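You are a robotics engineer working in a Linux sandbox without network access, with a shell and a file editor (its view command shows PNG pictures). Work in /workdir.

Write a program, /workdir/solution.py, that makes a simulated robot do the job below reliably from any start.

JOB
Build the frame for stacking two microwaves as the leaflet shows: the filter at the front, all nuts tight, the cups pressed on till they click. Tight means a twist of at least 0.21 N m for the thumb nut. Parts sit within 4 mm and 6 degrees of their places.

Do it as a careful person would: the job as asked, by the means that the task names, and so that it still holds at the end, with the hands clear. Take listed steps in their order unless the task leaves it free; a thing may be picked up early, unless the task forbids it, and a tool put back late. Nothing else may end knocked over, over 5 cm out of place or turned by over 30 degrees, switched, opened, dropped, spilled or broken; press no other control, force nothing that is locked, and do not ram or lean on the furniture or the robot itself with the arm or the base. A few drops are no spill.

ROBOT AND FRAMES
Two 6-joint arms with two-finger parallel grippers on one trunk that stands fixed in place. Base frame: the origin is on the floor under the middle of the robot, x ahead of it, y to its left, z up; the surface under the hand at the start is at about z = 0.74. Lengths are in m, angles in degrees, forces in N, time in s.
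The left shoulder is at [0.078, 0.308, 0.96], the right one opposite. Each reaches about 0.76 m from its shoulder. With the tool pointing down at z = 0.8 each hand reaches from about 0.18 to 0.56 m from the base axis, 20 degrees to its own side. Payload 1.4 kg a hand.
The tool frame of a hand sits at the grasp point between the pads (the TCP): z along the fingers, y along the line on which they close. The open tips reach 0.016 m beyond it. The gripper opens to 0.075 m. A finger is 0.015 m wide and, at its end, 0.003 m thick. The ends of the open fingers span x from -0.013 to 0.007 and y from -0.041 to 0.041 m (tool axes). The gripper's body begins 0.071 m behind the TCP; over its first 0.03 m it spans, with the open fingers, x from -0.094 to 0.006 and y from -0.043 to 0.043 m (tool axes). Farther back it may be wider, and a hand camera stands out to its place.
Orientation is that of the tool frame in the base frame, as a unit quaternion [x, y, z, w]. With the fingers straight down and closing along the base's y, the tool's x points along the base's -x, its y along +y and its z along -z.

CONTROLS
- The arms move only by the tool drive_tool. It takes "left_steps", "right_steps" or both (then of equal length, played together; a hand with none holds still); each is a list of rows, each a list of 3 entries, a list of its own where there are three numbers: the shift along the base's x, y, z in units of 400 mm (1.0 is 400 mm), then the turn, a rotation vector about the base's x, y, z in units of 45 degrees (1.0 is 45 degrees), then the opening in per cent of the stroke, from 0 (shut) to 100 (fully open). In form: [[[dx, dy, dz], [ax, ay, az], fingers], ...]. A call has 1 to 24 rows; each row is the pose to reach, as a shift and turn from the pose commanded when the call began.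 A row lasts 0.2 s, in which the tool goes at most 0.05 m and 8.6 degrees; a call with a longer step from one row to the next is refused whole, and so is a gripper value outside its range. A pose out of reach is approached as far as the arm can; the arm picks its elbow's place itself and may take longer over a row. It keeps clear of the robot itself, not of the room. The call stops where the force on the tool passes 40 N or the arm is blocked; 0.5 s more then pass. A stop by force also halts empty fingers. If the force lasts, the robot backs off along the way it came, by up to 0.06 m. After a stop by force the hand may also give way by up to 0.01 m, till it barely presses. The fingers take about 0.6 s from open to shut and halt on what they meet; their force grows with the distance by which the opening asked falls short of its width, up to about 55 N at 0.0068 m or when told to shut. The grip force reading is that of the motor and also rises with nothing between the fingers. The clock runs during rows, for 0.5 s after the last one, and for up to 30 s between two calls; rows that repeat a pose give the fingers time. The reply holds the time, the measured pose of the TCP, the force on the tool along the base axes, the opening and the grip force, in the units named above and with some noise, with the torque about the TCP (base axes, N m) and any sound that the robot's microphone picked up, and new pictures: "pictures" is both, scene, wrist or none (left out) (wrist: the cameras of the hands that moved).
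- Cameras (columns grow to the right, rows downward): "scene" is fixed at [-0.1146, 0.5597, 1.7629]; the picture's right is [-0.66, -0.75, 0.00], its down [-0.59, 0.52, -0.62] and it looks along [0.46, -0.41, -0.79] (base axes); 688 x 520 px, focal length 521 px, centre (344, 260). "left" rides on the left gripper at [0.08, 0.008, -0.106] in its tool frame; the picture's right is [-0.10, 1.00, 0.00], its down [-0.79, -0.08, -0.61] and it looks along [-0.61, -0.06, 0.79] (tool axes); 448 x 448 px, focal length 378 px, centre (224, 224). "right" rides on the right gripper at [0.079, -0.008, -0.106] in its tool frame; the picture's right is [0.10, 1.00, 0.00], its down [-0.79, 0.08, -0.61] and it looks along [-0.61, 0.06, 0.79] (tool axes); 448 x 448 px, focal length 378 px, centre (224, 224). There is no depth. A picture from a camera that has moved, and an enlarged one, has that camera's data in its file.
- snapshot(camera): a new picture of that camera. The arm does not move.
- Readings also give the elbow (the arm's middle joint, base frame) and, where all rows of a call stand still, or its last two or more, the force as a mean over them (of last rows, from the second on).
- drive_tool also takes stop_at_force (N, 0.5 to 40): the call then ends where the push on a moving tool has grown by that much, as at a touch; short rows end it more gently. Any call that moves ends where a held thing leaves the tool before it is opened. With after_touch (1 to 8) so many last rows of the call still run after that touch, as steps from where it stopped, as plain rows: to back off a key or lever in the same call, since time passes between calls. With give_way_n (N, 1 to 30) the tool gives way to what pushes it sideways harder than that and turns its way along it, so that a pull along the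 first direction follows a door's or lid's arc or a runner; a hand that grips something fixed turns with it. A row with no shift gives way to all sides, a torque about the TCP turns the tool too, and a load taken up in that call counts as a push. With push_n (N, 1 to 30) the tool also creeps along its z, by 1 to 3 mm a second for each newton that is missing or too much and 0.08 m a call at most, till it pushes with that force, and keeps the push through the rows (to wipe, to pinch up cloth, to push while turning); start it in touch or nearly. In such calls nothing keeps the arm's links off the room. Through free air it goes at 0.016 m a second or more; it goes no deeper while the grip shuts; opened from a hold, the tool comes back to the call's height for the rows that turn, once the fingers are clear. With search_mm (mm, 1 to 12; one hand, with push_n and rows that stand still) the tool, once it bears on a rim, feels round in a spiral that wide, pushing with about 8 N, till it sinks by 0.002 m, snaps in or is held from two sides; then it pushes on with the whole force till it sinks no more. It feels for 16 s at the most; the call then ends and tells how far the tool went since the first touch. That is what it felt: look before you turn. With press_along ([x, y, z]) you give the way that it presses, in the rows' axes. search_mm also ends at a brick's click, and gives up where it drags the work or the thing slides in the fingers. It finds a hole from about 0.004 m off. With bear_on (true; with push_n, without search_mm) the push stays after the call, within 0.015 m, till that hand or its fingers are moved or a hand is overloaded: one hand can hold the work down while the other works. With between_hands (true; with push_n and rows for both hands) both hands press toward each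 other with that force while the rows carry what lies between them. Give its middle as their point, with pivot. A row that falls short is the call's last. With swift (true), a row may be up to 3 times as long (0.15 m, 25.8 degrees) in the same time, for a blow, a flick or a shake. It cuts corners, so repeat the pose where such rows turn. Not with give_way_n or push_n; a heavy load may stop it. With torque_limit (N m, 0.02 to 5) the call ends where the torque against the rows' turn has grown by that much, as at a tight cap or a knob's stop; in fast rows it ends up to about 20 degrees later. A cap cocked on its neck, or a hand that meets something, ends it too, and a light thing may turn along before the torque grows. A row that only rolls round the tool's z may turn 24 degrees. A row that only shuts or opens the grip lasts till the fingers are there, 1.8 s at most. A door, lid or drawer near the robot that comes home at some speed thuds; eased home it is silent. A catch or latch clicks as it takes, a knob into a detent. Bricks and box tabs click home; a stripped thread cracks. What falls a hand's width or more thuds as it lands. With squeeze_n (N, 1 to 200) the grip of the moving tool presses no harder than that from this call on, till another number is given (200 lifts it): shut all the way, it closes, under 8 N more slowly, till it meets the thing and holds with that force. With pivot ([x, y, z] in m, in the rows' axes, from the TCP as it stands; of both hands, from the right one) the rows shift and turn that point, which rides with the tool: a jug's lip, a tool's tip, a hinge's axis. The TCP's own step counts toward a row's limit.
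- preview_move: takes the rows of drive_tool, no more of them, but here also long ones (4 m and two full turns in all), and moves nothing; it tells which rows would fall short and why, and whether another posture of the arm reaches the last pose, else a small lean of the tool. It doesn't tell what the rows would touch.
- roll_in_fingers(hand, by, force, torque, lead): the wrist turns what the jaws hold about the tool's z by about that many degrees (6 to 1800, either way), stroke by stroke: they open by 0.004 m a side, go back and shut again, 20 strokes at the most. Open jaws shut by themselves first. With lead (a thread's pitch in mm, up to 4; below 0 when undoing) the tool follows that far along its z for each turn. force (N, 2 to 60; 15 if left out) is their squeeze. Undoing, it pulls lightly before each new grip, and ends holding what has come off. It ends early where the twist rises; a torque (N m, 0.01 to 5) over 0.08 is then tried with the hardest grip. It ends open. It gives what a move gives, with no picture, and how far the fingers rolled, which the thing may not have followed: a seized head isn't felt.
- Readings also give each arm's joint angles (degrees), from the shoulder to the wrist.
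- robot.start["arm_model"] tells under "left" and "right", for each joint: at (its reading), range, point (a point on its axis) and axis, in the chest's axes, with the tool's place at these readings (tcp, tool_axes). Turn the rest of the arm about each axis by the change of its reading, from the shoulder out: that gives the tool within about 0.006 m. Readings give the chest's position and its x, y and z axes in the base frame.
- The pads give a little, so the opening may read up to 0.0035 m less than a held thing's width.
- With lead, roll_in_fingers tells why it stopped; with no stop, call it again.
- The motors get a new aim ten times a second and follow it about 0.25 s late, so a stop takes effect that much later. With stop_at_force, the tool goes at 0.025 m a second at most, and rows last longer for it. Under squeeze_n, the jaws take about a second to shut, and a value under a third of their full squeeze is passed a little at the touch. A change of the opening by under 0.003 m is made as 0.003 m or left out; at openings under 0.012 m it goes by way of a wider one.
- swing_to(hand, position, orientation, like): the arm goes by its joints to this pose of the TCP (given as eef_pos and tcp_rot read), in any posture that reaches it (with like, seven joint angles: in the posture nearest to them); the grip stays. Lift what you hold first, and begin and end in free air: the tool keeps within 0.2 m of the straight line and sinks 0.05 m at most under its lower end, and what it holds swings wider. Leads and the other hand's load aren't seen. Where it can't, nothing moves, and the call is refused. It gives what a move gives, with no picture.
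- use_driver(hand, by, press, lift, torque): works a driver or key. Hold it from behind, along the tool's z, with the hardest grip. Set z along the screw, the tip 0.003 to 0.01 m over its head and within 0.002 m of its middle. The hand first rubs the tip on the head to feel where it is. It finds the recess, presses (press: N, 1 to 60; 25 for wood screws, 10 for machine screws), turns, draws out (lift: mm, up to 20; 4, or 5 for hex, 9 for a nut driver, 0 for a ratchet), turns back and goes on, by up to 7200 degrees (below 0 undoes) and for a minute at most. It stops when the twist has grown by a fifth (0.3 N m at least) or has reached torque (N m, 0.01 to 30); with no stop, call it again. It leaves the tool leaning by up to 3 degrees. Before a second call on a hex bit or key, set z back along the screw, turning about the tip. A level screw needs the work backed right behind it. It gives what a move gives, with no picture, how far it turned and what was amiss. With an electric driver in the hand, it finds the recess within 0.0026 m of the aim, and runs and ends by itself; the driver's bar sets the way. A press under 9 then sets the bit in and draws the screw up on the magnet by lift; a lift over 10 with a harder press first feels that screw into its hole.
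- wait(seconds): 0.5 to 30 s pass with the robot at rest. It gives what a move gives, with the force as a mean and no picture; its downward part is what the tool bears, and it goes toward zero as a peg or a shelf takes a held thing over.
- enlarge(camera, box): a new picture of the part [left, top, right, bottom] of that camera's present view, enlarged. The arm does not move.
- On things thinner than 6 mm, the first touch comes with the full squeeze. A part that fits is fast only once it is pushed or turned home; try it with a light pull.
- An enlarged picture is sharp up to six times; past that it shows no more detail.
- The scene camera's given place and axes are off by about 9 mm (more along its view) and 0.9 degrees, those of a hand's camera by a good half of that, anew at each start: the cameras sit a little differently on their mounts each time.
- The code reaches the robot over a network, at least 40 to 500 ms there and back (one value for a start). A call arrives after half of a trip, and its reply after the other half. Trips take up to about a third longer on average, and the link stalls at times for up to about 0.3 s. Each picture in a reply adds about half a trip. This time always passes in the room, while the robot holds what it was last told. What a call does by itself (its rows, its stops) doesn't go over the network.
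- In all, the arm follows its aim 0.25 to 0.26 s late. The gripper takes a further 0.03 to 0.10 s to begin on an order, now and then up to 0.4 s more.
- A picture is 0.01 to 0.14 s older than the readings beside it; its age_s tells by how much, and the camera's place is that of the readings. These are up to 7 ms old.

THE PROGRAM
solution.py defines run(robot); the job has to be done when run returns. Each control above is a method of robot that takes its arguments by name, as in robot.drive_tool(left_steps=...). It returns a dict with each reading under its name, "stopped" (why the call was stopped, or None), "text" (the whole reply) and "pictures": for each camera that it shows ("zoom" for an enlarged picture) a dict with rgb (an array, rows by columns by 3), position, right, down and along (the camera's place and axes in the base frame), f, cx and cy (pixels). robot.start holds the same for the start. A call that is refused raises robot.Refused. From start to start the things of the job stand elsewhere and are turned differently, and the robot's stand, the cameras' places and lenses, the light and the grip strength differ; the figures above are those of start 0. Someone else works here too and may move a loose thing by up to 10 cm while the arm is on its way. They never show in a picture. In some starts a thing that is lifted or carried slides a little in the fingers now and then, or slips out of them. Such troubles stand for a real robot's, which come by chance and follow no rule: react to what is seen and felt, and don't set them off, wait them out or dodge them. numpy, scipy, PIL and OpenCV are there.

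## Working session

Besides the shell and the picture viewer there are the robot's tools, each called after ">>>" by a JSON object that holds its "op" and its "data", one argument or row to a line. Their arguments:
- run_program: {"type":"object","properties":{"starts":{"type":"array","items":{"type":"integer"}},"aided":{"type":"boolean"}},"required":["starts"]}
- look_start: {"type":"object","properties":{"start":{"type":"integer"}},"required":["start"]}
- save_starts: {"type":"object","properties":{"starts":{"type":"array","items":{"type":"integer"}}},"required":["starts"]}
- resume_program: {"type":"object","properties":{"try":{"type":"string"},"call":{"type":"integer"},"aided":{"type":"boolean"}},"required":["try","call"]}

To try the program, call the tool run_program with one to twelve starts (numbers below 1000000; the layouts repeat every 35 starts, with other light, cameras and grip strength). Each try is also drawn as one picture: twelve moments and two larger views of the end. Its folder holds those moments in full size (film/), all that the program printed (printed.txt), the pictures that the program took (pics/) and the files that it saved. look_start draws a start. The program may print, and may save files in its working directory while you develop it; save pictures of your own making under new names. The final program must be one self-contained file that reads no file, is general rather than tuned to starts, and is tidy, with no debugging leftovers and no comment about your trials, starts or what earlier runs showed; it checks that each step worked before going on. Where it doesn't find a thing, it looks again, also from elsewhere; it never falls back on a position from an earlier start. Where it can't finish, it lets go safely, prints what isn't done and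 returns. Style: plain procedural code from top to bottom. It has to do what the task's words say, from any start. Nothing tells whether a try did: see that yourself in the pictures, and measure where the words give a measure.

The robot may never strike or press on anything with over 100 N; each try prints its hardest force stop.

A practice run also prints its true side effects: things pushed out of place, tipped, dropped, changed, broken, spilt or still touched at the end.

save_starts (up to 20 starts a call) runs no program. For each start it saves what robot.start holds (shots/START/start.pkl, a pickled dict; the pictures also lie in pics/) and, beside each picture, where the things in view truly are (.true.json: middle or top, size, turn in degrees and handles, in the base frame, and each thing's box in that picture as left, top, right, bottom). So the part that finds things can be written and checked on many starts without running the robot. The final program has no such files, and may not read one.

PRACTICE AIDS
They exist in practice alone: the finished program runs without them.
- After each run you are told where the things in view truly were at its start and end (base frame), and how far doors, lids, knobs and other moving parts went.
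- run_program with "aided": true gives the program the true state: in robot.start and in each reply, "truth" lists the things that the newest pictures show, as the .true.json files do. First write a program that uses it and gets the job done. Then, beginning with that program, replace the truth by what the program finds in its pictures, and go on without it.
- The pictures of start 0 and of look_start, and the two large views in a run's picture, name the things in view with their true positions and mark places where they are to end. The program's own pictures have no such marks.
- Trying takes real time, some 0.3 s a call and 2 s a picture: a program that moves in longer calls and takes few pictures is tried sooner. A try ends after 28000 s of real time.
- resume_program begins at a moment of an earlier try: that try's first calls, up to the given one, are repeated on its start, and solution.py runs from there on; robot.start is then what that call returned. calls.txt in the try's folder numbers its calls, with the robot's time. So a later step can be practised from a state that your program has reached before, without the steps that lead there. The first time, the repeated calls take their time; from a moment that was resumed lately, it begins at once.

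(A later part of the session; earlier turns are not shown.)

```bash
cd /workdir; cat src/70_grasps.py src/80_handling.py
```

```text
# ---------------------------------------------------------------- choosing grasps

def grip(kind, point, yaws, bites, squeeze, turns, flips=(0,)):
    """All grasps round a point of a part, as (cost, width, tool pose), with the squeeze and the part's symmetries."""
    form, grasps = SHAPE[kind], []
    for yaw, tilt in block(yaws, np.arange(-180, 180, 7.5), (0,))[:, :2]:
        aim = shift(*np.array(point) * MM) @ pointing(yaw, tilt)
        planes = placed(form['solids'][0], inverse(aim))
        entry = min(offset / normal for normal, offset in planes[:, 2:] if normal < -1e-6)
        width = np.ptp(moved(inverse(aim), form['corners'])[:, 1])
        askew = 0 if turns is ROUND else abs((yaw + 45) % 90 - 45) / 5
        grasps += [(askew + 0.1 * rank ** 2, width, aim @ shift(z=bite * MM - entry - FINGERTIP))
                   for rank, bite in enumerate(bites)]
    return dict(point=np.array(point) * MM, grasps=grasps, squeeze=squeeze,
                twins=[turn(2, yaw) @ turn(0, flip) for yaw in turns for flip in flips])


FINGERTIP = 0.016
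ROUND, SQUARE, OBLONG = range(0, 360, 15), range(0, 360, 90), (0, 180)
GRIP = {
    'pillar': grip('pillar', (0, 0, 0), ROUND, (30, 22, 15, 10), 30, SQUARE, OBLONG),
    'nut': grip('nut', (0, 0, 2), ROUND, (12, 9, 7), 20, ROUND),
    'cup': grip('cup', (0, 0, 0), ROUND, (14, 12, 10), 4, ROUND),
    'stop': grip('stop', (0, 0, 13), ROUND, (20, 15, 11, 8), 25, OBLONG),
    'rail': grip('rail', (13, 0, 0), OBLONG, (17, 12, 9), 55, (0,)),
    **{kind: grip(kind, (0, 0, 14), OBLONG, (22, 17), 55, OBLONG) for kind in ('short vent', 'long vent', 'filter')},
}
PANELS = ('short vent', 'long vent', 'filter')
FINGER_ROOM = 0.007
# How high a part is lifted over its place before it goes down.
RISE = {'pillar': 0.095, 'rail': 0.055, 'nut': 0.04, 'cup': 0.035, 'stop': 0.035, **dict.fromkeys(PANELS, 0.075)}


def leanings(kind, pose, most, level):
    """A pose with the cost nil, and for a panel those that it can be leant into about some level, with their costs."""
    hinge = shift(z=level)
    leans = range(-most, most + 1, 3) if kind in PANELS else (0,)
    return [(abs(lean) / 4, pose @ hinge @ turn(0, lean) @ inverse(hinge)) for lean in leans]


def effort(hand, tool, rise, slack=0.0):
    """How awkward it is for an arm to hold this pose and to rise from it."""
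    steepness = math.acos(min(1.0, max(-1.0, -tool[2, 2]))) / DEG
    room = joint_room(hand, solve(hand, tool)) + 3 * slack if steepness < 75 else 0
    if room > 3.5:
        room = min(room, joint_room(hand, solve(hand, shift(z=rise) @ tool)) + 3 * slack)
    return (steepness / 40) ** 2 + (6 / room) ** 2 if room > 3.5 else math.inf


def best_pose(hand, choices, grasp, opening, scene, rise, limit=math.inf, slack=0.0):
    """Of some (cost, pose) of a part, the cheapest that the hand can hold it in; (limit, None) if none is under the limit."""
    best, balls = (limit, None), tool_balls(opening) - (0, 0, 0, 2 * MM * slack)
    rated = [(cost + effort(hand, pose @ grasp, rise, slack), pose) for cost, pose in choices if cost < limit]
    for cost, pose in sorted(rated, key=lambda entry: entry[0]):
        if cost >= best[0] - 0.05:
            break
        room = clearance(hand, solve(hand, pose @ grasp), scene, balls)
        if room > MM:
            room = min(room, clearance(hand, solve(hand, shift(z=rise) @ pose @ grasp), scene, balls))
        if room > MM and cost + (2.5 * MM / room) ** 2 < best[0]:
            best = cost + (2.5 * MM / room) ** 2, pose
    return best


def goal_choices(name, place):
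    """The poses in which a part may go to its place on the plate; a long one is best not swung round."""
    kind = BODY[name]['kind']
    twins = [where('plate') @ place @ twin for twin in GRIP[kind]['twins']]
    return [(cost + angle_between(twin, where(name)) / (20 if kind in PANELS else 900), pose)
            for twin in twins for cost, pose in leanings(kind, twin, 15, -0.022)]


def relay_choices(name, place):
    """Poses in which a small part may be put down on the plate to be taken anew, the more like its place the better."""
    kind = BODY[name]['kind']
    side = np.sign(place[1, 3])
    choices = []
    for number, rest in enumerate(RESTS[kind][:3] if kind == 'stop' else RESTS[kind][:1]):
        for yaw in range(0, 360, 30):
            for twin in GRIP[kind]['twins'][:2]:
                turned = turn(2, yaw) @ rest @ twin
                if number:
                    cost = 6 + turned[0, 2] - 0.5 * side * turned[1, 2]
                else:
                    cost = min(angle_between(turned, other) for other in GRIP[kind]['twins']) / 45
                choices += [(cost + more, where('plate') @ shift(x, side * y, 3 * MM) @ turned)
                            for more, x, y in ((0, 0.03, 0.08), (0.5, 0.0, -0.08), (0.3, -0.02, 0.13))]
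    return choices


def choose_grasp(name, hands, ends, coming=()):
    """The hand, its pose and the part's pose and width in it, for the best grasp that also serves one of the ends."""
    kind, pose = BODY[name]['kind'], where(name)
    lowest = moved(pose, SHAPE[kind]['corners'])[:, 2].min()
    starts, best = leanings(kind, pose, 48, 0.014), (math.inf, None)
    for hand in hands:
        scene = bundle(fixtures(hand, [name], float(np.clip(lowest - TABLE, 0, 0.008))) + list(coming))
        grasps = [(cost + angle_between(pose @ grasp, where(hand)) / 300, width, grasp)
                  for cost, width, grasp in GRIP[kind]['grasps'] if (pose @ grasp)[2, 2] < -0.2]
        least = [cost + min(more + effort(hand, start @ grasp, 0.06) for more, start in starts) for cost, _, grasp in grasps]
        for index in np.argsort(least):
            cost, width, grasp = grasps[index]
            if least[index] >= best[0]:
                break
            first, start = best_pose(hand, starts, grasp, width + 2 * FINGER_ROOM, scene, 0.06, best[0] - cost)
            if start is not None:
                last, end = best_pose(hand, ends, grasp, width + 0.008, scene, RISE[kind], best[0] - cost - first)
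                if end is not None:
                    best = cost + first + last, (hand, start @ grasp, inverse(grasp), width)
    dbg_log('grasp', name, len(ends), '%.1f' % best[0], best[1] and (best[1][0], 'steep %.0f' % (math.acos(-best[1][1][2, 2]) / DEG), round(best[1][3] / MM), (best[1][2][:3, 3] / MM).round(), solve(best[1][0], best[1][1]).round()))  #dbg
    return best[1]


# ---------------------------------------------------------------- picking up and putting down

def built():
    return [name for name in things() if BODY[name]['parent'] == 'plate']


def follow_plate(view):
    """Notices when the plate, with all that is on it, is not quite where it is expected."""
    best = match(view, 'plate', riders=built())
    for push in (spread(3, 3, 0.5, 0.05, 0.05, 0.5), spread(15, 15, 0.5, 0.05, 0.05, 3)):
        if not best or best['support'] > 0.72:
            return
        loosen('plate', push)
        fit = match(view, 'plate', riders=built())
        dbg_log('FOLLOW %.2f' % best['support'], fit and '%.2f n %d' % (fit['support'], fit['count']), fit and fmt(untwist(inverse(inverse(where(view['camera'])) @ where('plate')) @ fit['pose'])))  #dbg
        if fit and fit['support'] > max(0.72, best['support'] + 0.15) and fit['count'] > 80:
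            blur = np.linalg.inv(np.eye(6) + fit['information'] @ spread(0.7, 0.7, 0.7, 0.15, 0.15, 0.15))
            return fuse('plate', view['camera'], fit['pose'], blur @ fit['information'], blur @ fit['pull'])
        loosen('plate', -push)


def register(view):
    """Ties a picture to the plate and to what is built on it."""
    follow_plate(view)
    sight(view, 'plate', support=0.7)
    for name in built():
        sight(view, name, support=0.65)


def nearest(kind, point, reach=math.inf):
    """The loose part of a kind that is nearest to a point, those on the same side first; or None."""
    distances = {name: np.linalg.norm((where(name)[:3, 3] - point) * (1, 2, 0)) for name in loose(kind)}
    return min((name for name in distances if distances[name] < reach), key=distances.get, default=None)


def inspect(view, name):
    """Fits a loose part anew from a close view; gives the name that it then has."""
    kind, point = BODY[name]['kind'], where(name)[:3, 3]
    if kind not in COLOUR:
        register(view)
        if sight(view, name) is False:
            raise Setback('a %s is not where it was' % kind)
        return name
    forget(name)
    register(view)
    review(view)
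    name = nearest(kind, point, 0.06)
    if not name:
        raise Setback('a %s is not where it was' % kind)
    return name


def ends_of(name):
    """The points of a long part that go into or over something, in the room."""
    return moved(where(name), np.array(FIT[BODY[name]['kind']][0]) * MM * (1, 1, 0))


def look_over(robot, name):
    """Measures both ends of a loose long part; True if it is there."""
    found = []
    for point in ends_of(name):
        hand = 'left' if (point[1] + where(name)[1, 3]) / 2 > 0 else 'right'
        park(robot, OTHER[hand])
        view = look_from_shoulder(robot, hand, point * 0.7 + where(name)[:3, 3] * 0.3, 0.3, name)
        if view:
            register(view)
            found.append(sight(view, name))
    return any(found) and False not in found


def open_up(robot, hand):
    if ARM[hand]['grip'] < 100 and not ARM[hand]['held']:
        set_grip(robot, hand, 0.075, 0)


def move(robot, hand, tool):
    """Goes to a tool pose through free air, with the other hand out of the way if need be."""
    q = solve(hand, tool)
    if q is None or not go(robot, hand, q):
        park(robot, OTHER[hand])
        if q is None or not go(robot, hand, q):
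            raise Setback('the %s hand finds no way' % hand)


def withdraw(robot, hand, height):
    """Lifts the tool straight up as far as it can, up to a height."""
    for share in (1, 0.85, 0.7, 0.5, 0.3):
        goal = shift(z=height * share) @ where(hand)
        if joint_room(hand, solve(hand, goal)) > -1:
            return glide(robot, hand, goal, 0.012)


def in_tool_axes(inside, cov):
    """A held part's covariance in its own axes from one in the tool's axes, about the point between the fingertips."""
    carry = adjoint(inverse(inside) @ shift(z=0.008))
    return carry @ cov @ carry.T


def pick(robot, name, place, hands, relay=False):
    """Takes up a part with a grasp that serves its place, or else a relay; gives the hand that holds it."""
    kind = BODY[name]['kind']
    for attempt in range(5):
        choice = not relay and choose_grasp(name, hands, goal_choices(name, place))
        choice = choice or kind in COLOUR and choose_grasp(name, SIDE, relay_choices(name, place))
        if not choice:
            raise Setback('a %s is out of reach' % kind)
        hand, tool, inside, width = choice
        above = shift(z=0.06) @ tool
        if attempt and np.abs(miss(hand, above, (0, 0, 0))).max() < 0.02 and angle_between(where(hand), above) < 12:
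            break
        park(robot, OTHER[hand])
        open_up(robot, hand)
        move(robot, hand, above)
        name = inspect(snapshot(robot, hand), name)
    ARM[hand]['grip'] = min(100, (width + 2 * FINGER_ROOM * (3 if kind in PANELS else 1)) / 0.075 * 100)
    glide(robot, hand, shift(z=0.045) @ tool, 0.01)
    glide(robot, hand, tool, 0.008)
    hover(robot, hand, tool, [(0, 0, FINGERTIP)], 1.8 * MM, 2)
    set_grip(robot, hand, 0, 2, squeeze_n=GRIP[kind]['squeeze'])
    dbg_log('closed', name, '%.1f of %.1f' % (ARM[hand]['opening'] / MM, width / MM), ARM[hand]['squeeze'], fmt(untwist(inverse(tool) @ where(hand))))  #dbg
    if ARM[hand]['opening'] < max(0.6 * width - 2 * MM, 1.2 * MM):
        set_grip(robot, hand, width + 2 * FINGER_ROOM, 1)
        withdraw(robot, hand, 0.06)
        forget(name)
        raise Setback('the fingers missed a %s' % kind)
    inside = twist(untwist(inverse(where(hand)) @ tool) * (1, 0, 1, 0, 1, 0)) @ inside
    unsure = spread(1.5, 1, 1.2, 3, 3, 5) if kind in COLOUR else spread(3, 0.5, 3, 1, 2, 0.5)
    put_body(name, kind, hand, inside, in_tool_axes(inside, unsure))
    ARM[hand]['held'] = name
    withdraw(robot, hand, max(0.06, RISE[kind]))
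    dbg_log('lifted', (ARM[hand]['read'] - ARM[hand]['command'])[:3, 3] / MM, miss(hand, shift(z=max(0.06, RISE[kind])) @ tool, (0, 0, 0)) / MM, ARM[hand]['force'])  #dbg
    measure_held(robot, hand)
    return hand


def edge_on(view, name, fit):
    """What is left of a panel's fit when it is seen from above: only the plane through the eye and its top edge."""
    top, along = np.array([0, 0, 0.024]), np.array([1.0, 0, 0])
    ray = (inverse(fit['pose'])[:3, 3] - top) * (0, 1, 1)
    across = np.cross(along, ray)
    free = np.array([[*along, 0, 0, 0], [*ray, 0, 0, 0], [*np.cross(top, along), *along], [*np.cross(top, across), *across]])
    blur = np.linalg.inv(np.eye(6) + fit['information'] @ free.T @ free * 10)
    return dict(fit, information=blur @ fit['information'], pull=blur @ fit['pull'], surprise=0.0)


def track(view, name, shifts):
    """Measures a body that may have shifted by one of some covariances, the least first; as sight does otherwise."""
    fits = []
    for rank, cov in enumerate(shifts):
        loosen(name, cov)
        fit = match(view, name)
        loosen(name, -cov)
        if fit and BODY[name]['kind'] in PANELS and view['camera'].split()[0] == BODY[name]['parent']:
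            fit = edge_on(view, name, fit)
        if fit and fit['surprise'] < 5:
            fits.append((fit['support'] - 0.002 * fit['surprise'] ** 2 - 0.05 * rank, rank, fit))
        if not fit or fits and max(fits)[0] > 0.9 - 0.05 * rank:
            break
    if not fits:
        dbg_sight(view, name, fit, False)  #dbg
        return fit and False
    _, rank, fit = max(fits)
    dbg_sight(view, name, dict(fit, note='rank %d' % rank), fit['support'] > 0.5)  #dbg
    if fit['support'] > 0.5:
        loosen(name, shifts[rank])
        fuse(name, view['camera'], fit['pose'], fit['information'], fit['pull'])
    return bool(fit['support'] > 0.5)


def measure_held(robot, hand, view=None):
    """Makes sure that the hand still has its part, and measures it in a picture, by default the hand's own."""
    name = ARM[hand]['held']
    kind = BODY[name]['kind']
    view = view or snapshot(robot, hand)
    if ARM[hand]['opening'] < 1.2 * MM:
        ARM[hand]['held'] = None
        forget(name)
        raise Setback('a %s slipped out of the fingers' % kind)
    register(view)
    scale = np.array([1, 0.3, 1, 1, 3, 1] if kind in COLOUR else [1, 0.1, 1, 0.2, 0.7, 0.05])
    if track(view, name, [in_tool_axes(BODY[name]['pose'], spread(*scale * mm)) for mm in (0.2, 2, 6)]) is False and kind in COLOUR:
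        raise Setback('the %s in the hand cannot be made out' % kind)


def release(robot, hand, parent):
    """Lets go of a part that is borne by something else, and draws back; gives its name."""
    arm = ARM[hand]
    name = arm['held']
    attach(name, parent)
    arm['held'] = None
    relax(robot, hand)
    set_grip(robot, hand, arm['opening'] + 0.012, 1)
    loosen(name, spread(1.5, 1.5, 3, 2, 2, 3) if BODY[name]['kind'] in COLOUR else spread(1.5, 1, 5, 2, 0.7, 0.3))
    withdraw(robot, hand, 0.06)
    return name


def reachable_end(hand, choices):
    """Of some (cost, pose) for the held part, the best one, in the plate's frame; or None."""
    name = ARM[hand]['held']
    scene = bundle(fixtures(hand, floor=0.0))
    end = best_pose(hand, choices, inverse(BODY[name]['pose']), ARM[hand]['opening'] + 0.006, scene,
                    RISE[BODY[name]['kind']], slack=1.0)[1]
    return None if end is None else inverse(where('plate')) @ end


def tool_for(hand, end, height):
    """The tool pose that holds the part at a height over an end given in the plate's frame."""
    return shift(z=height) @ where('plate') @ end @ inverse(BODY[ARM[hand]['held']]['pose'])


def set_down(robot, hand, place):
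    """Puts the held small part on a free spot of the plate."""
    name = ARM[hand]['held']
    kind = BODY[name]['kind']
    end = reachable_end(hand, relay_choices(name, place))
    if end is None:
        raise Setback('there is no room to put down a %s' % kind)
    move(robot, hand, tool_for(hand, end, RISE[kind]))
    measure_held(robot, hand)
    glide(robot, hand, tool_for(hand, end, 0.003), 0.008)
    hover(robot, hand, tool_for(hand, end, 0.003), [(0, 0, 0)], 3 * MM, 2)
    nudge(robot, hand, [(0, 0, -depth * MM) for depth in (2, 4, 6, 8)])
    name = release(robot, hand, None)
    inspect(snapshot(robot, hand), name)
```

```bash
cd /workdir; cat src/85_fitting.py src/87_nuts.py src/88_cups.py src/90_job.py dev/e20.py
```

```text
# ---------------------------------------------------------------- fitting a part to its place

# For each kind: the points that must meet their counterparts, how deep they go in, and how near they must be.
FIT = {
    'pillar': ([(0, 0, -25)], 8, 0.8), 'rail': ([(-130, 0, -5), (130, 0, -5)], 30, 1.0),
    'short vent': ([(-115, 0, -24), (115, 0, -24)], 50, 1.1), 'long vent': ([(-215, 0, -24), (215, 0, -24)], 50, 1.3),
    'filter': ([(-215, 0, -24), (215, 0, -24)], 50, 1.3),
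    'nut': ([(0, 0, -7)], 12.5, 0.6), 'cup': ([(0, 0, -9)], 6, 0.7), 'stop': ([(0, 0, -24.5)], 9, 0.6),
}
# Where a part is tried in turn, off its place along its own axes.
TRIALS = np.array([(0, 0), (0, 0), (0, 1), (0, -1), (1, 0), (-1, 0), (0.7, 1.5), (-0.7, -1.5), (-1, 1), (1, -1)]) * MM


def on_plate(name):
    return inverse(where('plate')) @ where(name)


def twin_of(name, place):
    """The one of a place's equivalent poses that a part is nearest to."""
    own = on_plate(name)
    return min((place @ twin for twin in GRIP[BODY[name]['kind']]['twins']), key=lambda pose: angle_between(pose, own))


def key_points(name, place):
    """A part's key points in its own frame, whichever way round it goes to its place."""
    return moved(inverse(twin_of(name, place)) @ place, np.array(FIT[BODY[name]['kind']][0]) * MM)


def offsets(name, place):
    """How far a part's key points are from their places, in the plate's axes."""
    points = key_points(name, place)
    return moved(on_plate(name), points) - moved(twin_of(name, place), points)


def is_seated(name, place):
    return np.abs(offsets(name, place)).max() < 3.5 * MM and angle_between(on_plate(name), twin_of(name, place)) < 5.5


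def wiggle(robot, hand, radius):
    """Feels round in a spiral and comes back to its middle."""
    turns = np.linspace(0.1, 1, 23)
    nudge(robot, hand, [(radius * t * math.cos(18 * t), radius * t * math.sin(18 * t), 0) for t in turns] + [(0, 0, 0)], 0)


def as_built(kind, place):
    """A place, but for a panel moved to where the grooves of its two pillars really are."""
    if kind not in PANELS:
        return place
    grooves = []
    for end in moved(place, np.array(FIT[kind][0]) * MM):
        stud = shift(*np.sign(end[:2]) * (0.13, 0.23), 0.028)
        pillar = min((name for name in things() if BODY[name]['kind'] == 'pillar'),
                     key=lambda name: np.linalg.norm((on_plate(name) - stud)[:3, 3]))
        grooves.append(moved(inverse(place) @ on_plate(pillar) @ inverse(twin_of(pillar, stud)), (*end[:2], 0.053)))
    x, y, _ = grooves[1] - grooves[0]
    return place @ shift(*np.mean(grooves, axis=0)[:2]) @ turn(2, math.atan2(y, x) / DEG)


def heights(robot, hand, place):
    """How high the held part's key points are over their places; a long part is looked at by the other hand."""
    name = ARM[hand]['held']
    if BODY[name]['kind'] not in COLOUR:
        measure_held(robot, hand, snapshot(robot, OTHER[hand]))
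    dbg_log('at', (offsets(name, place) / MM).round(1).tolist(), ARM[hand]['force'])  #dbg
    return offsets(name, place)[:, 2]


def bring_over(robot, hand, place, end, bias):
    """Brings the held part to just above where it meets its place, off it by some bias in the plate's frame."""
    name = ARM[hand]['held']
    kind = BODY[name]['kind']
    _, depth, near = FIT[kind]
    glide(robot, hand, tool_for(hand, end, (depth + 20) * MM), 0.01, 0)
    glide(robot, hand, tool_for(hand, end, (depth + 11) * MM), 0.004)
    measure_held(robot, hand)
    heights(robot, hand, place)
    aim = shift(*bias) @ as_built(kind, place) @ inverse(place) @ end
    hover(robot, hand, tool_for(hand, aim, (depth + 3) * MM), moved(BODY[name]['pose'], key_points(name, place)), near * MM)


def sink(robot, hand, depth):
    nudge(robot, hand, [(0, 0, -step) for step in np.linspace(0, depth, 6)[1:]])


def lower_in(robot, hand, place, end):
    """Lets the held part into its place by a few millimetres, trying round it if need be; True if that worked."""
    name = ARM[hand]['held']
    depth = FIT[BODY[name]['kind']][1] * MM
    lean, enough = 0.0, min(4 * MM, depth / 2)
    for x, y in TRIALS:
        bring_over(robot, hand, place, end, moved(place, (x + lean, y, 0)) - place[:3, 3])
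        sink(robot, hand, offsets(name, place)[:, 2].max() - depth + 7 * MM)
        levels = heights(robot, hand, place) - depth
        if -enough - MM / 2 < levels.max() < -MM:
            sink(robot, hand, 4 * MM)
            levels = heights(robot, hand, place) - depth
        if levels.max() < -enough:
            return True
        if BODY[name]['kind'] in PANELS:
            lean = float(np.clip(lean + np.clip((levels[0] - levels[-1]) / 4, -MM, MM), -2 * MM, 2 * MM))
    return False


def check_seat(view, name, place):
    """Measures a part that has been let go; if it is not in its place, it counts as loose."""
    register(view)
    found = track(view, name, [spread(0.1, 0.1, 0.1, 0.1, 0.1, 0.1), spread(2, 2, 8, 3, 2, 2)])
    dbg_log('SEATED?', name, found, (offsets(name, place) / MM).round(1).tolist(), angle_between(on_plate(name), twin_of(name, place)))  #dbg
    if not (found and is_seated(name, place)):
        attach(name, None)
        raise Setback('a %s does not sit in its place' % BODY[name]['kind'])
    assume(name, 'plate', twin_of(name, place), spread(1, 1, 0.3, 1, 0.3, 3))


def fit_small(robot, hand, place, end):
    name = ARM[hand]['held']
    kind = BODY[name]['kind']
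    move(robot, hand, tool_for(hand, end, RISE[kind]))
    measure_held(robot, hand)
    if not lower_in(robot, hand, place, end):
        withdraw(robot, hand, RISE[kind])
        raise Setback('a %s does not go in' % kind)
    sink(robot, hand, offsets(name, place)[0, 2] + 3 * MM)
    release(robot, hand, 'plate')
    check_seat(snapshot(robot, hand), name, place)
    return name


def watch_ends(robot, hand):
    """Lets the other hand measure both ends of a held long part; it stays to watch the nearer one."""
    name, observer = ARM[hand]['held'], OTHER[hand]
    shoulder = np.array([0.06, 0.3 * SIDE[observer], 0.96])
    for point in sorted(ends_of(name), key=lambda point: -np.linalg.norm(point - shoulder)):
        view = look_from_shoulder(robot, observer, point * 0.8 + where(name)[:3, 3] * 0.2 - (0, 0, 0.02), 0.27, name)
        if view:
            measure_held(robot, hand, view)


def fit_long(robot, hand, place, end):
    name = ARM[hand]['held']
    kind = BODY[name]['kind']
    depth = FIT[kind][1] * MM
    move(robot, hand, tool_for(hand, end, RISE[kind]))
    measure_held(robot, hand)
    watch_ends(robot, hand)
    if not lower_in(robot, hand, place, end):
        withdraw(robot, hand, RISE[kind] - depth)
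        raise Setback('a %s does not go in' % kind)
    lean = math.acos(min(1.0, abs(end[2, 2])))
    height = max(0.0, depth - 6 * MM - 1.5 * MM / max(lean, 1e-3))
    glide(robot, hand, tool_for(hand, end, height - 3 * MM), 0.004)
    for radius in (6 * MM, 10 * MM, 14 * MM):
        if height or heights(robot, hand, place).max() < 2.5 * MM:
            break
        wiggle(robot, hand, radius)
    release(robot, hand, 'plate')
    put_body(name, kind, 'plate', twin_of(name, place), spread(1.2, 0.7, 1, 0.7, 0.2, 0.2))
    for pillar in things():
        if BODY[pillar]['kind'] == 'pillar':
            loosen(pillar, spread(0.4, 0.4, 0, 0, 0, 1))
    check_seat(snapshot(robot, OTHER[hand]), name, place)
    return name


def find(robot, kind, place):
    """The loose part of a kind that is nearest to a place; looks for one if none is known."""
    point = (where('plate') @ place)[:3, 3]
    if kind not in COLOUR:
        return find_long(robot, kind, place)
    for scatter in (0.03, 0.06):
        if not nearest(kind, point, 0.9):
            for hand in sorted(SIDE, key=lambda hand: -SIDE[hand] * place[1, 3]):
                if any(nearest(kind, point, 0.9) for _ in views_of_table(robot, hand, scatter)):
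                    break
    name = nearest(kind, point)
    if not name:
        raise Setback('no %s is to be found' % kind)
    return name


def find_long(robot, kind, place):
    near = where('plate') @ place @ shift(y=-0.1 * np.sign((inverse(place)[:3, 3])[1]))
    name = nearest(kind, near[:3, 3], 0.6)
    for attempt in range(3):
        if name:
            if look_over(robot, name):
                return name
            near = where(name)
            forget(name)
        name = search_long(robot, kind, near, (0.2, 0.15, 40))
    raise Setback('no %s is to be found' % kind)


# ---------------------------------------------------------------- running a nut down

STROKE_STEP = 7.5
PITCH = 1.25 * MM
NUT_OPENING = 0.05
TIGHT = 0.3


def on_nut(centre, yaw, tilt):
    """The tool pose that pinches the rim of an upright nut."""
    return shift(*centre) @ shift(z=2.5 * MM) @ pointing(yaw, tilt) @ shift(3 * MM, 0, 5 * MM - FINGERTIP)


def plan_strokes(hand, name, centre):
    """The tilt of the tool and the yaws of the longest clockwise stroke round a nut."""
    scene, balls = bundle(fixtures(hand, [name], 0.0)), tool_balls(NUT_OPENING)
    facing = math.atan2(centre[1] - 0.3 * SIDE[hand], centre[0] - 0.06) / DEG
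    best = (0, 0, [])
    for tilt in range(0, 46, 5):
        yaws = []
        for yaw in facing + np.arange(120, -121, -STROKE_STEP):
            low, high = (solve(hand, on_nut(centre + (0, 0, z), yaw, tilt)) for z in (0, 0.015))
            free = min(joint_room(hand, low), joint_room(hand, high)) > 5 and clearance(hand, low, scene, balls) > 0
            yaws = yaws + [yaw] if free else []
            spare = max(0, len(yaws) - 23)
            stroke = yaws[spare // 2:][:23]
            best = max(best, (len(stroke) + 0.01 * spare - abs(tilt - 15) / 8, tilt, stroke))
    if len(best[2]) < 5:
        raise Setback('a nut is out of reach')
    return best[1:]


def sweep(robot, hand, centre, yaws, tilt, **options):
    postures = [solve(hand, on_nut(centre, yaw, tilt)) for yaw in yaws]
    return send(robot, {hand: commands(hand, postures, 1.0)}, 1, **options)


def held_twist(robot, hand, centre):
    """Turns on a little, and gives the twist that the nut then stands against."""
    arm = ARM[hand]
    send(robot, {hand: [shift(*centre) @ turn(2, -degrees) @ shift(*-centre) @ arm['command'] for degrees in range(1, 8)]}, 2)
    twists = [arm['twist']]
    for _ in range(2):
        call(robot, 'wait', seconds=0.5)
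        twists.append(arm['twist'])
    dbg_log('twist', twists, ARM[hand]['opening'] / MM, ARM[hand]['squeeze'])  #dbg
    return np.mean(twists)


def tighten(robot, hand, name, place):
    """Runs a nut that stands on its thread down to its seat, and on till it is tight."""
    arm = ARM[hand]
    seat = (where('plate') @ place)[:3, 3]
    tilt, yaws = plan_strokes(hand, name, seat)
    dbg_log('strokes', tilt, len(yaws))  #dbg
    advance = PITCH * (yaws[0] - yaws[-1]) / 360
    height, trim = offsets(name, place)[0, 2], np.zeros(3)
    set_grip(robot, hand, NUT_OPENING, 0)
    move(robot, hand, on_nut(seat + (0, 0, 0.03), yaws[0], tilt))
    glide(robot, hand, on_nut(seat + (0, 0, height), yaws[0], tilt), 0.005)
    for stroke in range(int(0.016 / advance)):
        if stroke % 4 == 0:
            view = snapshot(robot, hand)
            register(view)
            if track(view, name, [spread(0.3, 0.3, 2, 1, 1, 0)]):
                height = offsets(name, place)[0, 2]
            seat = (where('plate') @ place)[:3, 3]
        centre = seat + (0, 0, max(height, 0))
        off = miss(hand, on_nut(centre, yaws[0], tilt), (0, 0, FINGERTIP))
        trim = np.clip(trim - 0.7 * off, -6 * MM, 6 * MM)
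        if np.abs(off).max() > 2.5 * MM:
            hover(robot, hand, on_nut(centre, yaws[0], tilt), [(0, 0, FINGERTIP)], 1.5 * MM, 2)
        set_grip(robot, hand, 0, 0, squeeze_n=16 if height > 2 * MM else 42)
        reply = sweep(robot, hand, centre - (0, 0, 2 * MM), yaws[1:], tilt, torque_limit=0.12 if height > 2 * MM else 0.25)
        dbg_log('stroke', stroke, '%.1f' % (height / MM), (off / MM).round(1), '%.1f' % (arm['opening'] / MM), arm['squeeze'], arm['twist'], arm['force'])  #dbg
        if (reply['stopped'] or arm['twist'] > 0.1) and arm['opening'] > 0.02:
            set_grip(robot, hand, 0, 1, squeeze_n=42)
            if held_twist(robot, hand, centre) > TIGHT:
                relax(robot, hand)
                set_grip(robot, hand, NUT_OPENING, 0)
                withdraw(robot, hand, 0.04)
                return
        set_grip(robot, hand, NUT_OPENING, 0)
        height -= advance
        back = [yaw for yaw in yaws[::-1] if yaw >= min(yaws, key=lambda yaw: angle_between(pointing(yaw, tilt), where(hand)))]
        sweep(robot, hand, centre + trim - (0, 0, advance), back[1:] or back, tilt)
    withdraw(robot, hand, 0.04)
    raise Setback('a nut does not get tight')


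# ---------------------------------------------------------------- pressing a cup on

SHUT_TIP = np.array([-MM, 0, FINGERTIP])


def pressing_pose(hand, name, point):
    """The tool pose in which the shut fingertips bear best on a point from above."""
    choices = [(0.0, shift(*point) @ pointing(yaw, tilt)) for yaw in range(-90, 91, 15) for tilt in range(-20, 56, 5)]
    pose = best_pose(hand, choices, shift(*-SHUT_TIP) @ shift(z=-5 * MM), 0.0, bundle(fixtures(hand, [name], 0.0)), 0.03)[1]
    if pose is None:
        raise Setback('a %s is out of reach' % BODY[name]['kind'])
    return pose @ shift(*-SHUT_TIP)


def press_on(robot, hand, name, place):
    """Presses a cup that stands on its peg, with the fingertips in its hollow, harder and harder till it clicks."""
    hollow = place @ shift(z=2.5 * MM)
    tool = pressing_pose(hand, name, (where('plate') @ hollow)[:3, 3])
    set_grip(robot, hand, 0, 0, squeeze_n=30)
    move(robot, hand, shift(z=0.035) @ tool)
    register(snapshot(robot, hand))
    tool = pressing_pose(hand, name, (where('plate') @ hollow)[:3, 3])
    glide(robot, hand, shift(z=0.012) @ tool, 0.006)
    hover(robot, hand, shift(z=0.01) @ tool, [SHUT_TIP], 2 * MM, 3)
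    sink(robot, hand, miss(hand, tool, SHUT_TIP)[2] + 4 * MM)
    SOUNDS.clear()
    for force in (4, 9, 14, 18, 21, 24, 27, 30, 33):
        reply = press(robot, hand, SHUT_TIP, np.array([0, 0, -force]))
        dbg_log('press', force, (miss(hand, tool, SHUT_TIP) / MM).round(1), ARM[hand]['force'])  #dbg
        if SOUNDS or reply['stopped'] or np.abs(miss(hand, tool, SHUT_TIP)).max() > 9 * MM:
            break
    relax(robot, hand)
    withdraw(robot, hand, 0.05)
    if not any(word in sound for sound in SOUNDS for word in ('snap', 'click')):
        raise Setback('a cup does not click')


# ---------------------------------------------------------------- the job

def corners(x, z):
    return [shift(s * x, y, z) for y in (0.23, -0.23) for s in (1, -1)]


def sides(x, z):
    return [shift(x, y, z) for y in (0.23, -0.23)]


# The leaflet's steps, with the places in the plate's frame; its x axis points away from the front.
STEPS = [(kind, place) for kind, places in (
    ('pillar', corners(0.13, 0.028)),
    ('long vent', [shift(0.13, 0, 0.027) @ turn(2, 90)]),
    ('short vent', sides(0, 0.027)),
    ('filter', [shift(-0.13, 0, 0.027) @ turn(2, 90)]),
    ('rail', sides(0, 0.058)),
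    ('nut', corners(0.13, 0.07075)),
    ('cup', corners(0.18, 0.0725)),
    ('stop', sides(0.21675, 0.0785)),
) for place in places]
# How far over its place a part rests before it is made fast, and what makes it fast.
FASTENING = {'nut': (7.3 * MM, tighten), 'cup': (MM, press_on)}


def hands_for(place):
    return [hand for hand in SIDE if SIDE[hand] * place[1, 3] > -0.1]


def holder():
    return next((hand for hand in SIDE if ARM[hand]['held']), None)


def put_on(robot, kind, place):
    """Fetches a part of a kind and brings it to rest at a place on the plate; gives its name."""
    for _ in range(4):
        hand = holder() or pick(robot, find(robot, kind, place), place, hands_for(place))
        end = reachable_end(hand, goal_choices(ARM[hand]['held'], place))
        if end is not None:
            return (fit_small if kind in COLOUR else fit_long)(robot, hand, place, end)
        set_down(robot, hand, place)
    raise Setback('a %s cannot be taken so that it fits' % kind)


def install(robot, kind, place):
    """Does one step of the leaflet, beginning anew after a setback; gives the part's name."""
    proud, fasten = FASTENING.get(kind, (0.0, None))
    name, trouble = None, None
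    for _ in range(8):
        try:
            name = name or put_on(robot, kind, place @ shift(z=proud))
            if fasten:
                hand = hands_for(place)[0]
                fasten(robot, hand, name, place)
                loosen(name, spread(0.3, 0.3, 1, 1, 1, 0))
                check_seat(snapshot(robot, hand), name, place)
            return name
        except Setback as setback:
            trouble = setback
            dbg_log('SETBACK', setback)  #dbg
            dbg_setback()  #dbg
            if name not in built():
                name = None
    raise trouble


def bring_stops_near(robot):
    """Moves a stop onto the plate if the finished frame would leave no way to take and fit it."""
    frame = [placed(planes, where('plate') @ place) for kind, place in STEPS if kind != 'stop'
             for planes in SHAPE[kind]['solids']]
    for place in [place for kind, place in STEPS if kind == 'stop']:
        for _ in range(5):
            try:
                if not holder():
                    name = find(robot, 'stop', place)
                    if choose_grasp(name, hands_for(place), goal_choices(name, place), frame):
                        break
                    pick(robot, name, place, SIDE, relay=True)
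                set_down(robot, holder(), place)
            except Setback as setback:
                dbg_log('SETBACK', setback)  #dbg
                continue


JOB = dict(step=-2)
def run(robot):
    if not resumed(robot): start_filter(robot.start)
    DBG['max_setbacks'] = 12
    try:
        if JOB['step'] == -2:
            calibrate(robot); survey(robot); dbg_parts(); JOB['step'] = -1; checkpoint(robot, 'surveyed')
        if JOB['step'] == -1:
            bring_stops_near(robot); JOB['step'] = 0; checkpoint(robot, 'near')
        while JOB['step'] < len(STEPS):
            kind, place = STEPS[JOB['step']]
            install(robot, kind, place); JOB['step'] += 1; checkpoint(robot, '%d %s' % (JOB['step'], kind))
        for hand in SIDE: park(robot, hand)
        log('ALL DONE')
    except Exception:
        log('FAILED', traceback.format_exc())
```

```bash
cd /workdir; cat dev/harness.py; cat dev/build.py; ls dev; nproc; free -g
```

```text
# ---- development harness
import os, pickle, time, json, copy, traceback
np.set_printoptions(precision=4, suppress=True, linewidth=220)
DBG = dict(n=0, t=0.0, view=None, views=0, calls=[], t0=time.time(), truth={})
def log(*a):
    with open('log.txt', 'a') as f: print('[%d %.0fs]' % (DBG['n'], DBG['t']), *a, file=f)
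def fmt(six): return '(%s | %s)' % (' '.join('%.2f' % v for v in six[:3] / MM), ' '.join('%.2f' % v for v in six[3:] / DEG))
def state():
    n = max(b['columns'].stop for b in BODY.values())
    return copy.deepcopy(dict(BODY=BODY, ARM=ARM, cov=FILTER['cov'][:n, :n][np.triu_indices(n)], used=n, free=FILTER['free'], JOB=globals().get('JOB')))
def restore(s):
    s = copy.deepcopy(s); n = s['used']
    for t, k in ((BODY, 'BODY'), (ARM, 'ARM')): t.clear(); t.update(s[k])
    C = np.zeros((SIZE, SIZE)); C[np.triu_indices(n)] = s['cov']; C = C + C.T - np.diag(np.diag(C))
    FILTER.clear(); FILTER.update(cov=C, free=s['free'])
    if s.get('JOB') is not None and 'JOB' in globals(): JOB.clear(); JOB.update(s['JOB'])
def dbg_call(control, arguments, reply):
    DBG['n'] += 1; DBG['t'] = reply.get('t', DBG['t'])
    tr = reply.get('truth')
    if tr: DBG['truth'] = tr
    if 'left_eef_pos' in reply:
        rec = dict(n=DBG['n'], t=DBG['t'], control=control, args=arguments, text=reply['text'] if reply['stopped'] or control != 'wait' else '',
                   arms={h: dict(q=a['q'], read=a['read'], command=a['command'], force=a['force'], torque=reply[h + '_wrist_torque'], opening=a['opening'], squeeze=a['squeeze'], held=a['held']) for h, a in ARM.items()})
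        with open('calls.pkl', 'ab') as f: pickle.dump(rec, f)
    odd = [l for l in reply['text'].split('\n') if not re_reading(l)]
    if reply.get('stopped') or (odd and control not in ('snapshot', 'enlarge', 'preview_move')): log('  REPLY', control, reply.get('stopped'), odd)
def re_reading(l): return not l.strip() or l.split(':')[0].strip() in ('t', 'chest position', 'chest axes', 'truth') or l.startswith(('left_', 'right_')) or 'joints allow a turn' in l or l.startswith('stops so far')
def dbg_view(view):
    if 'id' not in view:
        view['id'] = '%04d' % DBG['n']; os.makedirs('v', exist_ok=True)
        pickle.dump(dict(state=state(), truth=DBG['truth'], camera=view['camera'], f=view['f'], centre=view['centre'], png=cv2.imencode('.png', view['rgb'])[1]), open('v/%s.pkl' % view['id'], 'wb'))
def dbg_sight(view, name, fit, found):
    dbg_view(view)
    if not fit: return
    d = untwist(inverse(inverse(where(view['camera'])) @ where(name)) @ fit['pose'])
    log('  see', view['id'], view['camera'][:5], name, 'OK ' if found else 'BAD', 'sup %.2f n %d sur %.1f' % (fit['support'], fit['count'], fit['surprise']), fmt(d), fit.get('note', ''))
    with open('v/%s.fit' % view['id'], 'ab') as f: pickle.dump(dict(name=name, kind=BODY[name]['kind'], found=found, **fit), f)
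def checkpoint(robot, tag):
    call(robot, 'wait', seconds=0.5); os.makedirs('ck', exist_ok=True)
    pickle.dump(dict(state=state(), n=DBG['n'], t=DBG['t']), open('ck/%04d_%s.pkl' % (DBG['n'], tag.replace(' ', '_')), 'wb')); log('CHECKPOINT', tag, 'real %.0f' % (time.time() - DBG['t0']))
def resumed(robot):
    if robot.start.get('t', 0) < 0.2: return False
    import glob
    for f in sorted(glob.glob('/workdir/runs/*/ck/*.pkl'), reverse=True):
        if int(os.path.basename(f)[:4]) != int(open('/workdir/dev/resume.txt').read().split()[1]) or open('/workdir/dev/resume.txt').read().split()[0] not in f: continue
        c = pickle.load(open(f, 'rb')); restore(c['state']); DBG['n'] = c['n']; DBG['t'] = c['t']; take_readings(robot.start)
        log('RESUMED', f, c['t'], robot.start['t']); return True
    raise RuntimeError('no checkpoint')
def truths(name, src=None):
    tr = DBG['truth'] if src is None else src
    tr = tr['things'] if isinstance(tr, dict) else tr
    return [t for t in tr if t['name'] == name]
def dbg_log(*a): log(*a)
def dbg_hover(hand, goal, off): log('   hover', (off / MM).round(1).tolist(), '%.2f' % angle_between(where(hand), goal))
def dbg_parts():
    log('PARTS', [len(loose(k)) for k in COLOUR], '; '.join('%s %s T%.0f' % (n, (where(n)[:3, 3] / MM).round().astype(int).tolist(), math.degrees(math.acos(min(1, where(n)[2, 2])))) for n in sorted(things())))
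DBG['setbacks'] = 0; DBG['max_setbacks'] = 99
def dbg_setback():
    DBG['setbacks'] += 1
    if DBG['setbacks'] > DBG['max_setbacks']: raise RuntimeError('too many setbacks')
import sys, glob, re
parts = sorted(glob.glob('/workdir/src/*.py'))
src = ''.join(open(p).read() for p in parts)
if sys.argv[1] == 'final':
    src = re.sub(r',\n\s+dbg=\(.*\)\)  #dbg\n', ')\n', src)
    src = ''.join(l for l in src.splitlines(True) if not l.rstrip().endswith('#dbg')).rstrip() + '\n'
else:
    src += open('/workdir/dev/harness.py').read()
    for extra in sys.argv[1:]:
        if extra != 'dev': src += '\n' + open('/workdir/dev/' + extra + '.py').read()
open('/workdir/solution.py', 'w').write(src); compile(src, 'solution.py', 'exec'); print(len(src.splitlines()), 'lines')
base0.py
base1.py
build.py
cal.py
cal0.py
cal1.py
cal2.py
cal3.py
calls.py
dims.py
e1.py
e10.py
e11.py
e12.py
e13.py
e14.py
e15.py
e16.py
e17.py
e18.py
e2.py
e20.py
e3.py
e4.py
e5.py
e6.py
e7.py
e8.py
e9.py
harness.py
kin.py
lg.sh
lib.py
mont.py
pred.py
rect0.py
resume.txt
show.py
slips.py
sum.py
t10.py
t11.py
t12.py
t13.py
t14.py
t15.py
t16.py
t17.py
t18.py
t19.py
t2.py
t20.py
t21.py
t22.py
t23.py
t24.py
t3.py
t4.py
t5.py
t6.py
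t7.py
t8.py
t9.py
t_cal.py
tab.py
tru.py
vis0.py
2
               total        used        free      shared  buff/cache   available
Mem:               3           0           3           0           0           3
Swap:              0           0           0
```

View /workdir/start0/pics/000_scene.png

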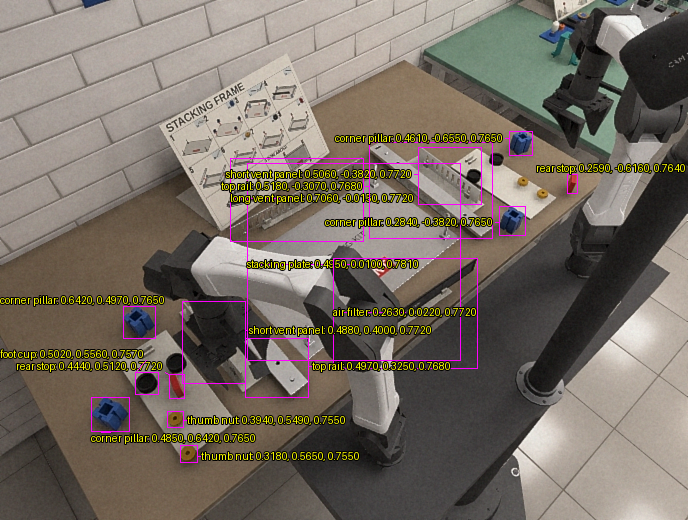

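```bash
cd /workdir; cat dev/sum.py dev/lg.sh dev/lib.py dev/t18.py dev/tab.py; ls runs | tail -12; ls runs/034_start7 runs/034_start7/ck; du -sh runs; df -h /workdir | tail -1
```

```text
import sys, glob, re, collections
for d in sorted(glob.glob('/workdir/runs/%s*' % sys.argv[1]), key=lambda d: int(d.split('start')[1])):
    L = open(d + '/log.txt').read().split('\n'); out = []; last = None; rep = 0; ck = ''
    for l in L:
        m = re.match(r'\[(\d+) (\d+)s\] +(.*)', l)
        if not m:
            if re.match(r'\S*(Error|Refused)', l): out.append(l[:120])
            continue
        n, t, x = m.groups(); e = None
        if x.startswith('CHECKPOINT'): ck = '%s@%s %ss r%s' % (' '.join(x.split()[1:-2]), n, t, x.split()[-1]); step = x.split()[1]
        elif x.startswith('SETBACK'): e = x[8:].replace('the ', '').replace('a ', '', 1)
        elif x.startswith('REPLY') and 'snap' not in x and 'grown by' not in x and not re.search(r"None \['stops so far[^']*'\]", x): e = 'R:' + re.sub(r"[\[\]']|drive_tool|None|REPLY", '', x).replace('stopped in row ','').replace(' hand','').replace('the ','').strip()[:30]
        elif x.startswith(('ALL DONE', 'FAILED')): e = x[:8]
        if e and e == last: rep += 1; out[-1] = re.sub(r' x\d+$', '', out[-1]) + ' x%d' % (rep + 1)
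        elif e: out.append('%s %s' % (n, e)); last = e; rep = 0
    print(d.split('/')[-1], '|', ck, '|', '; '.join(out[:int(sys.argv[2]) if len(sys.argv) > 2 else 9]), '...%d' % len(out))
#!/bin/bash
# lg.sh run from to [pattern of see lines to keep]
d=$(ls -d /workdir/runs/$1* | head -1)
awk -v a=${2:-0} -v b=${3:-99999} -v p="${4:-NOTHING}" '{n=substr($1,2)+0} /^\[/{keep=(n>=a&&n<=b)} keep&&($3!="see"||$0~p)&&($3!="hover"||"hover"~p){print}' $d/log.txt | sed 's/  */ /g; s/array//g; s/\([0-9]\.[0-9][0-9]\)[0-9]*/\1/g' | cut -c1-150
import glob as _g
exec(''.join(open(p).read() for p in sorted(_g.glob('/workdir/src/*.py'))) + open('/workdir/dev/harness.py').read())
def log(*a): print(*a)
def many(path):
    out = []
    if os.path.exists(path):
        with open(path, 'rb') as f:
            while True:
                try: out.append(pickle.load(f))
                except EOFError: break
    return out
def rundir(r): return (_g.glob('/workdir/runs/%s' % r) or sorted(_g.glob('/workdir/runs/%s*' % r)))[0]
def load_view(run, vid):
    d = pickle.load(open('%s/v/%04d.pkl' % (rundir(run), int(vid)), 'rb')); restore(d['state'])
    v = make_view(dict(rgb=cv2.imdecode(d['png'], 1), f=d['f'], cx=d['centre'][0], cy=d['centre'][1]), d['camera']); v['id'] = '%04d' % int(vid)
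    return v
def view_ids(run): return sorted(int(os.path.basename(p)[:4]) for p in _g.glob(rundir(run) + '/v/*.pkl'))
def dots(img, U, col, sc, r=0.6):
    for u in U: cv2.circle(img, tuple(np.round((u * sc - 0.5) * 16).astype(int).tolist()), int(16 * r), col, -1, cv2.LINE_AA, 4)
def overlay(view, fits, sc=1.0):
    img = cv2.resize(np.ascontiguousarray(view['rgb']), None, fx=sc, fy=sc, interpolation=cv2.INTER_CUBIC if sc > 1 else cv2.INTER_AREA)
    for f in fits:
        U = project(view, moved(f['pose'], f['dbg'][2])); g = f['dbg'][1]
        dots(img, U[g], (0, 255, 0) if f.get('found', True) else (255, 255, 0), sc); dots(img, U[~g], (255, 0, 255), sc)
    cv2.putText(img, view.get('id', ''), (2, 12), 0, 0.45, (255, 255, 0), 1)
    return img
def sheet(imgs, cols, out='/workdir/m.png'):
    h = max(i.shape[0] for i in imgs); w = max(i.shape[1] for i in imgs); cols = min(cols, len(imgs))
    W = np.zeros((h * ((len(imgs) + cols - 1) // cols), w * cols, 3), np.uint8)
    for k, i in enumerate(imgs): W[h * (k // cols):h * (k // cols) + i.shape[0], w * (k % cols):w * (k % cols) + i.shape[1]] = i
    cv2.imwrite(out, W[..., ::-1])
def dbg_sight(view, name, fit, found):
    if fit:
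        view.setdefault('fits', []).append(dict(fit, found=found, name=name))
        if VERBOSE[0]: print('  see', view.get('id'), name, found, 'sup %.2f n %d sur %.1f' % (fit['support'], fit['count'], fit['surprise']), fmt(untwist(inverse(inverse(where(view['camera'])) @ where(name)) @ fit['pose'])), fit.get('note', ''))
def dbg_view(view): pass
def plot(series, w=440, h=300, title=''):
    img = np.full((h, w, 3), 255, np.uint8); X = np.concatenate([s[0] for s in series]); Y = np.concatenate([s[1] for s in series])
    x0, x1, y0, y1 = X.min(), X.max() + 1e-9, Y.min(), Y.max() + 1e-9
    f = lambda x, y: (int(45 + (x - x0) / (x1 - x0) * (w - 55)), int(h - 20 - (y - y0) / (y1 - y0) * (h - 40)))
    for y in np.linspace(y0, y1, 5): cv2.line(img, f(x0, y), f(x1, y), (225, 225, 225)); cv2.putText(img, '%.2f' % y, (0, f(x0, y)[1] + 4), 0, 0.38, (0, 0, 0))
    for x in np.linspace(x0, x1, 5): cv2.line(img, f(x, y0), f(x, y1), (225, 225, 225)); cv2.putText(img, '%.2f' % x, (f(x, y0)[0] - 22, h - 4), 0, 0.38, (0, 0, 0))
    for s, c in zip(series, [(220, 0, 0), (0, 0, 220), (0, 150, 0), (200, 120, 0), (150, 0, 150), (0, 150, 150)] * 9):
        P = [f(x, y) for x, y in zip(s[0], s[1])]
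        for p in P: cv2.circle(img, p, 2, c, -1)
        if len(s) > 2:
            for a, b in zip(P[:-1], P[1:]): cv2.line(img, a, b, c, 1, cv2.LINE_AA)
    cv2.putText(img, title, (50, 12), 0, 0.45, (0, 0, 0)); return img

VERBOSE = [True]
def replay_view(run, i):
    """Loads a view but keeps the present filter, taking over only the arms' postures."""
    keep = state(); v = load_view(run, i); post = {h: {k: ARM[h][k] for k in POSTURE + ('opening', 'read')} for h in ARM}; restore(keep)
    for h, arm in ARM.items():
        k = np.exp(-np.linalg.norm(post[h]['q'] - arm['q']) / 40); w = slice(arm['columns'].stop - 6, arm['columns'].stop)
        FILTER['cov'][w] *= k; FILTER['cov'][:, w] *= k; FILTER['cov'][w, w] += np.diag(WANDER ** 2 * (1 - k ** 2)); arm['terms'][-6:] *= k; arm.update(post[h])
    return v
sys_path = __import__('sys').path; sys_path.insert(0, '/workdir/dev')
from tab import truth as start_truth
TRUE_NAME = {'pillar': 'corner pillar', 'nut': 'thumb nut', 'cup': 'foot cup', 'stop': 'rear stop', 'rail': 'top rail', 'short vent': 'short vent panel', 'long vent': 'long vent panel', 'filter': 'air filter', 'plate': 'stacking plate'}
import sys
exec(open('/workdir/dev/lib.py').read())
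def dbg_log(*a): OUT.append(a[3] + ('@%s' % a[4][1][6:] if a[4] else ''))
K={v:k for k,v in TRUE_NAME.items()}
S0=pickle.load(open('/workdir/shots/0/start.pkl','rb'))
for s in map(int,sys.argv[1:]):
    start_filter(S0); T=start_truth(s); t0=time.time()
    for t in T:
        k=K[t['name']]; yaw=t['yaw']
        if k=='plate': put_body('plate',k,None,shift(*t['centre'][:2],TABLE)@turn(2,(yaw+45)%90-45),spread(*[1]*6)); continue
        P=shift(*t['centre'])
        if k in('rail','short vent'): P=P@turn(2,(yaw+45)%90-45)@(shift(-0.0137,0,-0.0035) if k=='rail' else np.eye(4))
        elif k in PANELS: P=P@turn(2,(yaw+45)%90+45)
        elif k=='stop' and t['tilt']>45: P=P@turn(2,yaw)@(turn(1,90) if t['foot_top_z'][1]-t['foot_top_z'][0]<0.025 else turn(0,90))
        else: P=P@turn(2,yaw)
        put_body(new_name(k),k,None,P,spread(*[1]*6))
    line_=[]
    for k,pl in STEPS:
        G=where('plate')@pl; L=[n for n in loose(k) if k in ('long vent','filter') or where(n)[1,3]*pl[1,3]>0]; OUT=[]
        if L:
            n=min(L,key=lambda n:np.linalg.norm((where(n)-G)[:3,3]*(1,2,0)))
            choose_grasp(n,hands_for(pl),goal_choices(n,pl)) or k in COLOUR and choose_grasp(n,SIDE,relay_choices(n,pl))
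        else: n=new_name(k)
        put_body(n,k,'plate',pl,spread(*[1]*6))
        try:
            if k=='nut' and pl[0,3]>0: OUT.append('s%d' % len(plan_strokes(hands_for(pl)[0],n,G[:3,3])[1]))
            if k=='cup' and pl[0,3]>0: OUT.append('p%.0f' % (math.acos(-pressing_pose(hands_for(pl)[0],n,G[:3,3])[2,2])/DEG))
        except Setback: OUT.append('XX')
        if OUT and (k in ('long vent','stop') or 'inf' in OUT or 'XX' in OUT or OUT[-1][0] in 'sp' or float(OUT[0].split('@')[0])>4): line_.append(k[:2]+':'+'/'.join(OUT))
    print(s,'%.3f'%where('plate')[0,3],' '.join(line_),flush=True)
import json, pickle, numpy as np
def truth(s):
    out={}
    for c in ('scene','left','right'):
        for t in json.load(open(f'/workdir/shots/{s}/pics/000_{c}.true.json'))['things']:
            out[(t['name'],tuple(t['centre']))]=t
    return list(out.values())
if __name__=='__main__':
  from collections import defaultdict
  D=defaultdict(list)
  for s in range(20):
    for t in truth(s): D[t['name']].append((s,t))
  for n,l in D.items():
    print(n, l[0][1]['size'], set(tuple(t['size']) for s,t in l), set(k for s,t in l for k in t))
    by=defaultdict(list)
    for s,t in l: by[s].append(t)
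    for s in by: print('  ',s,' | '.join('%.3f %.3f z%.3f %4d%s'%(t['centre'][0],t['centre'][1],t['foot_top_z'][0],t['yaw'],' T%d'%t['tilt'] if t['tilt'] else '') for t in by[s]))
030_start0
031_start0
032_start0
033_start0
034_start0
034_start12
034_start16
034_start2
034_start3
034_start4
034_start7
034_start8
runs/034_start7:
calls.pkl
calls.txt
ck
film
film.png
log.txt
pics
printed.txt
solution.py
v

runs/034_start7/ck:
0108_surveyed.pkl
0128_near.pkl
0166_1_pillar.pkl
0192_2_pillar.pkl
0228_3_pillar.pkl
0266_4_pillar.pkl
0382_5_long_vent.pkl
0452_6_short_vent.pkl
0508_7_short_vent.pkl
1.7G	runs
/dev/vda        252G  3.2G   78G   4% /
```

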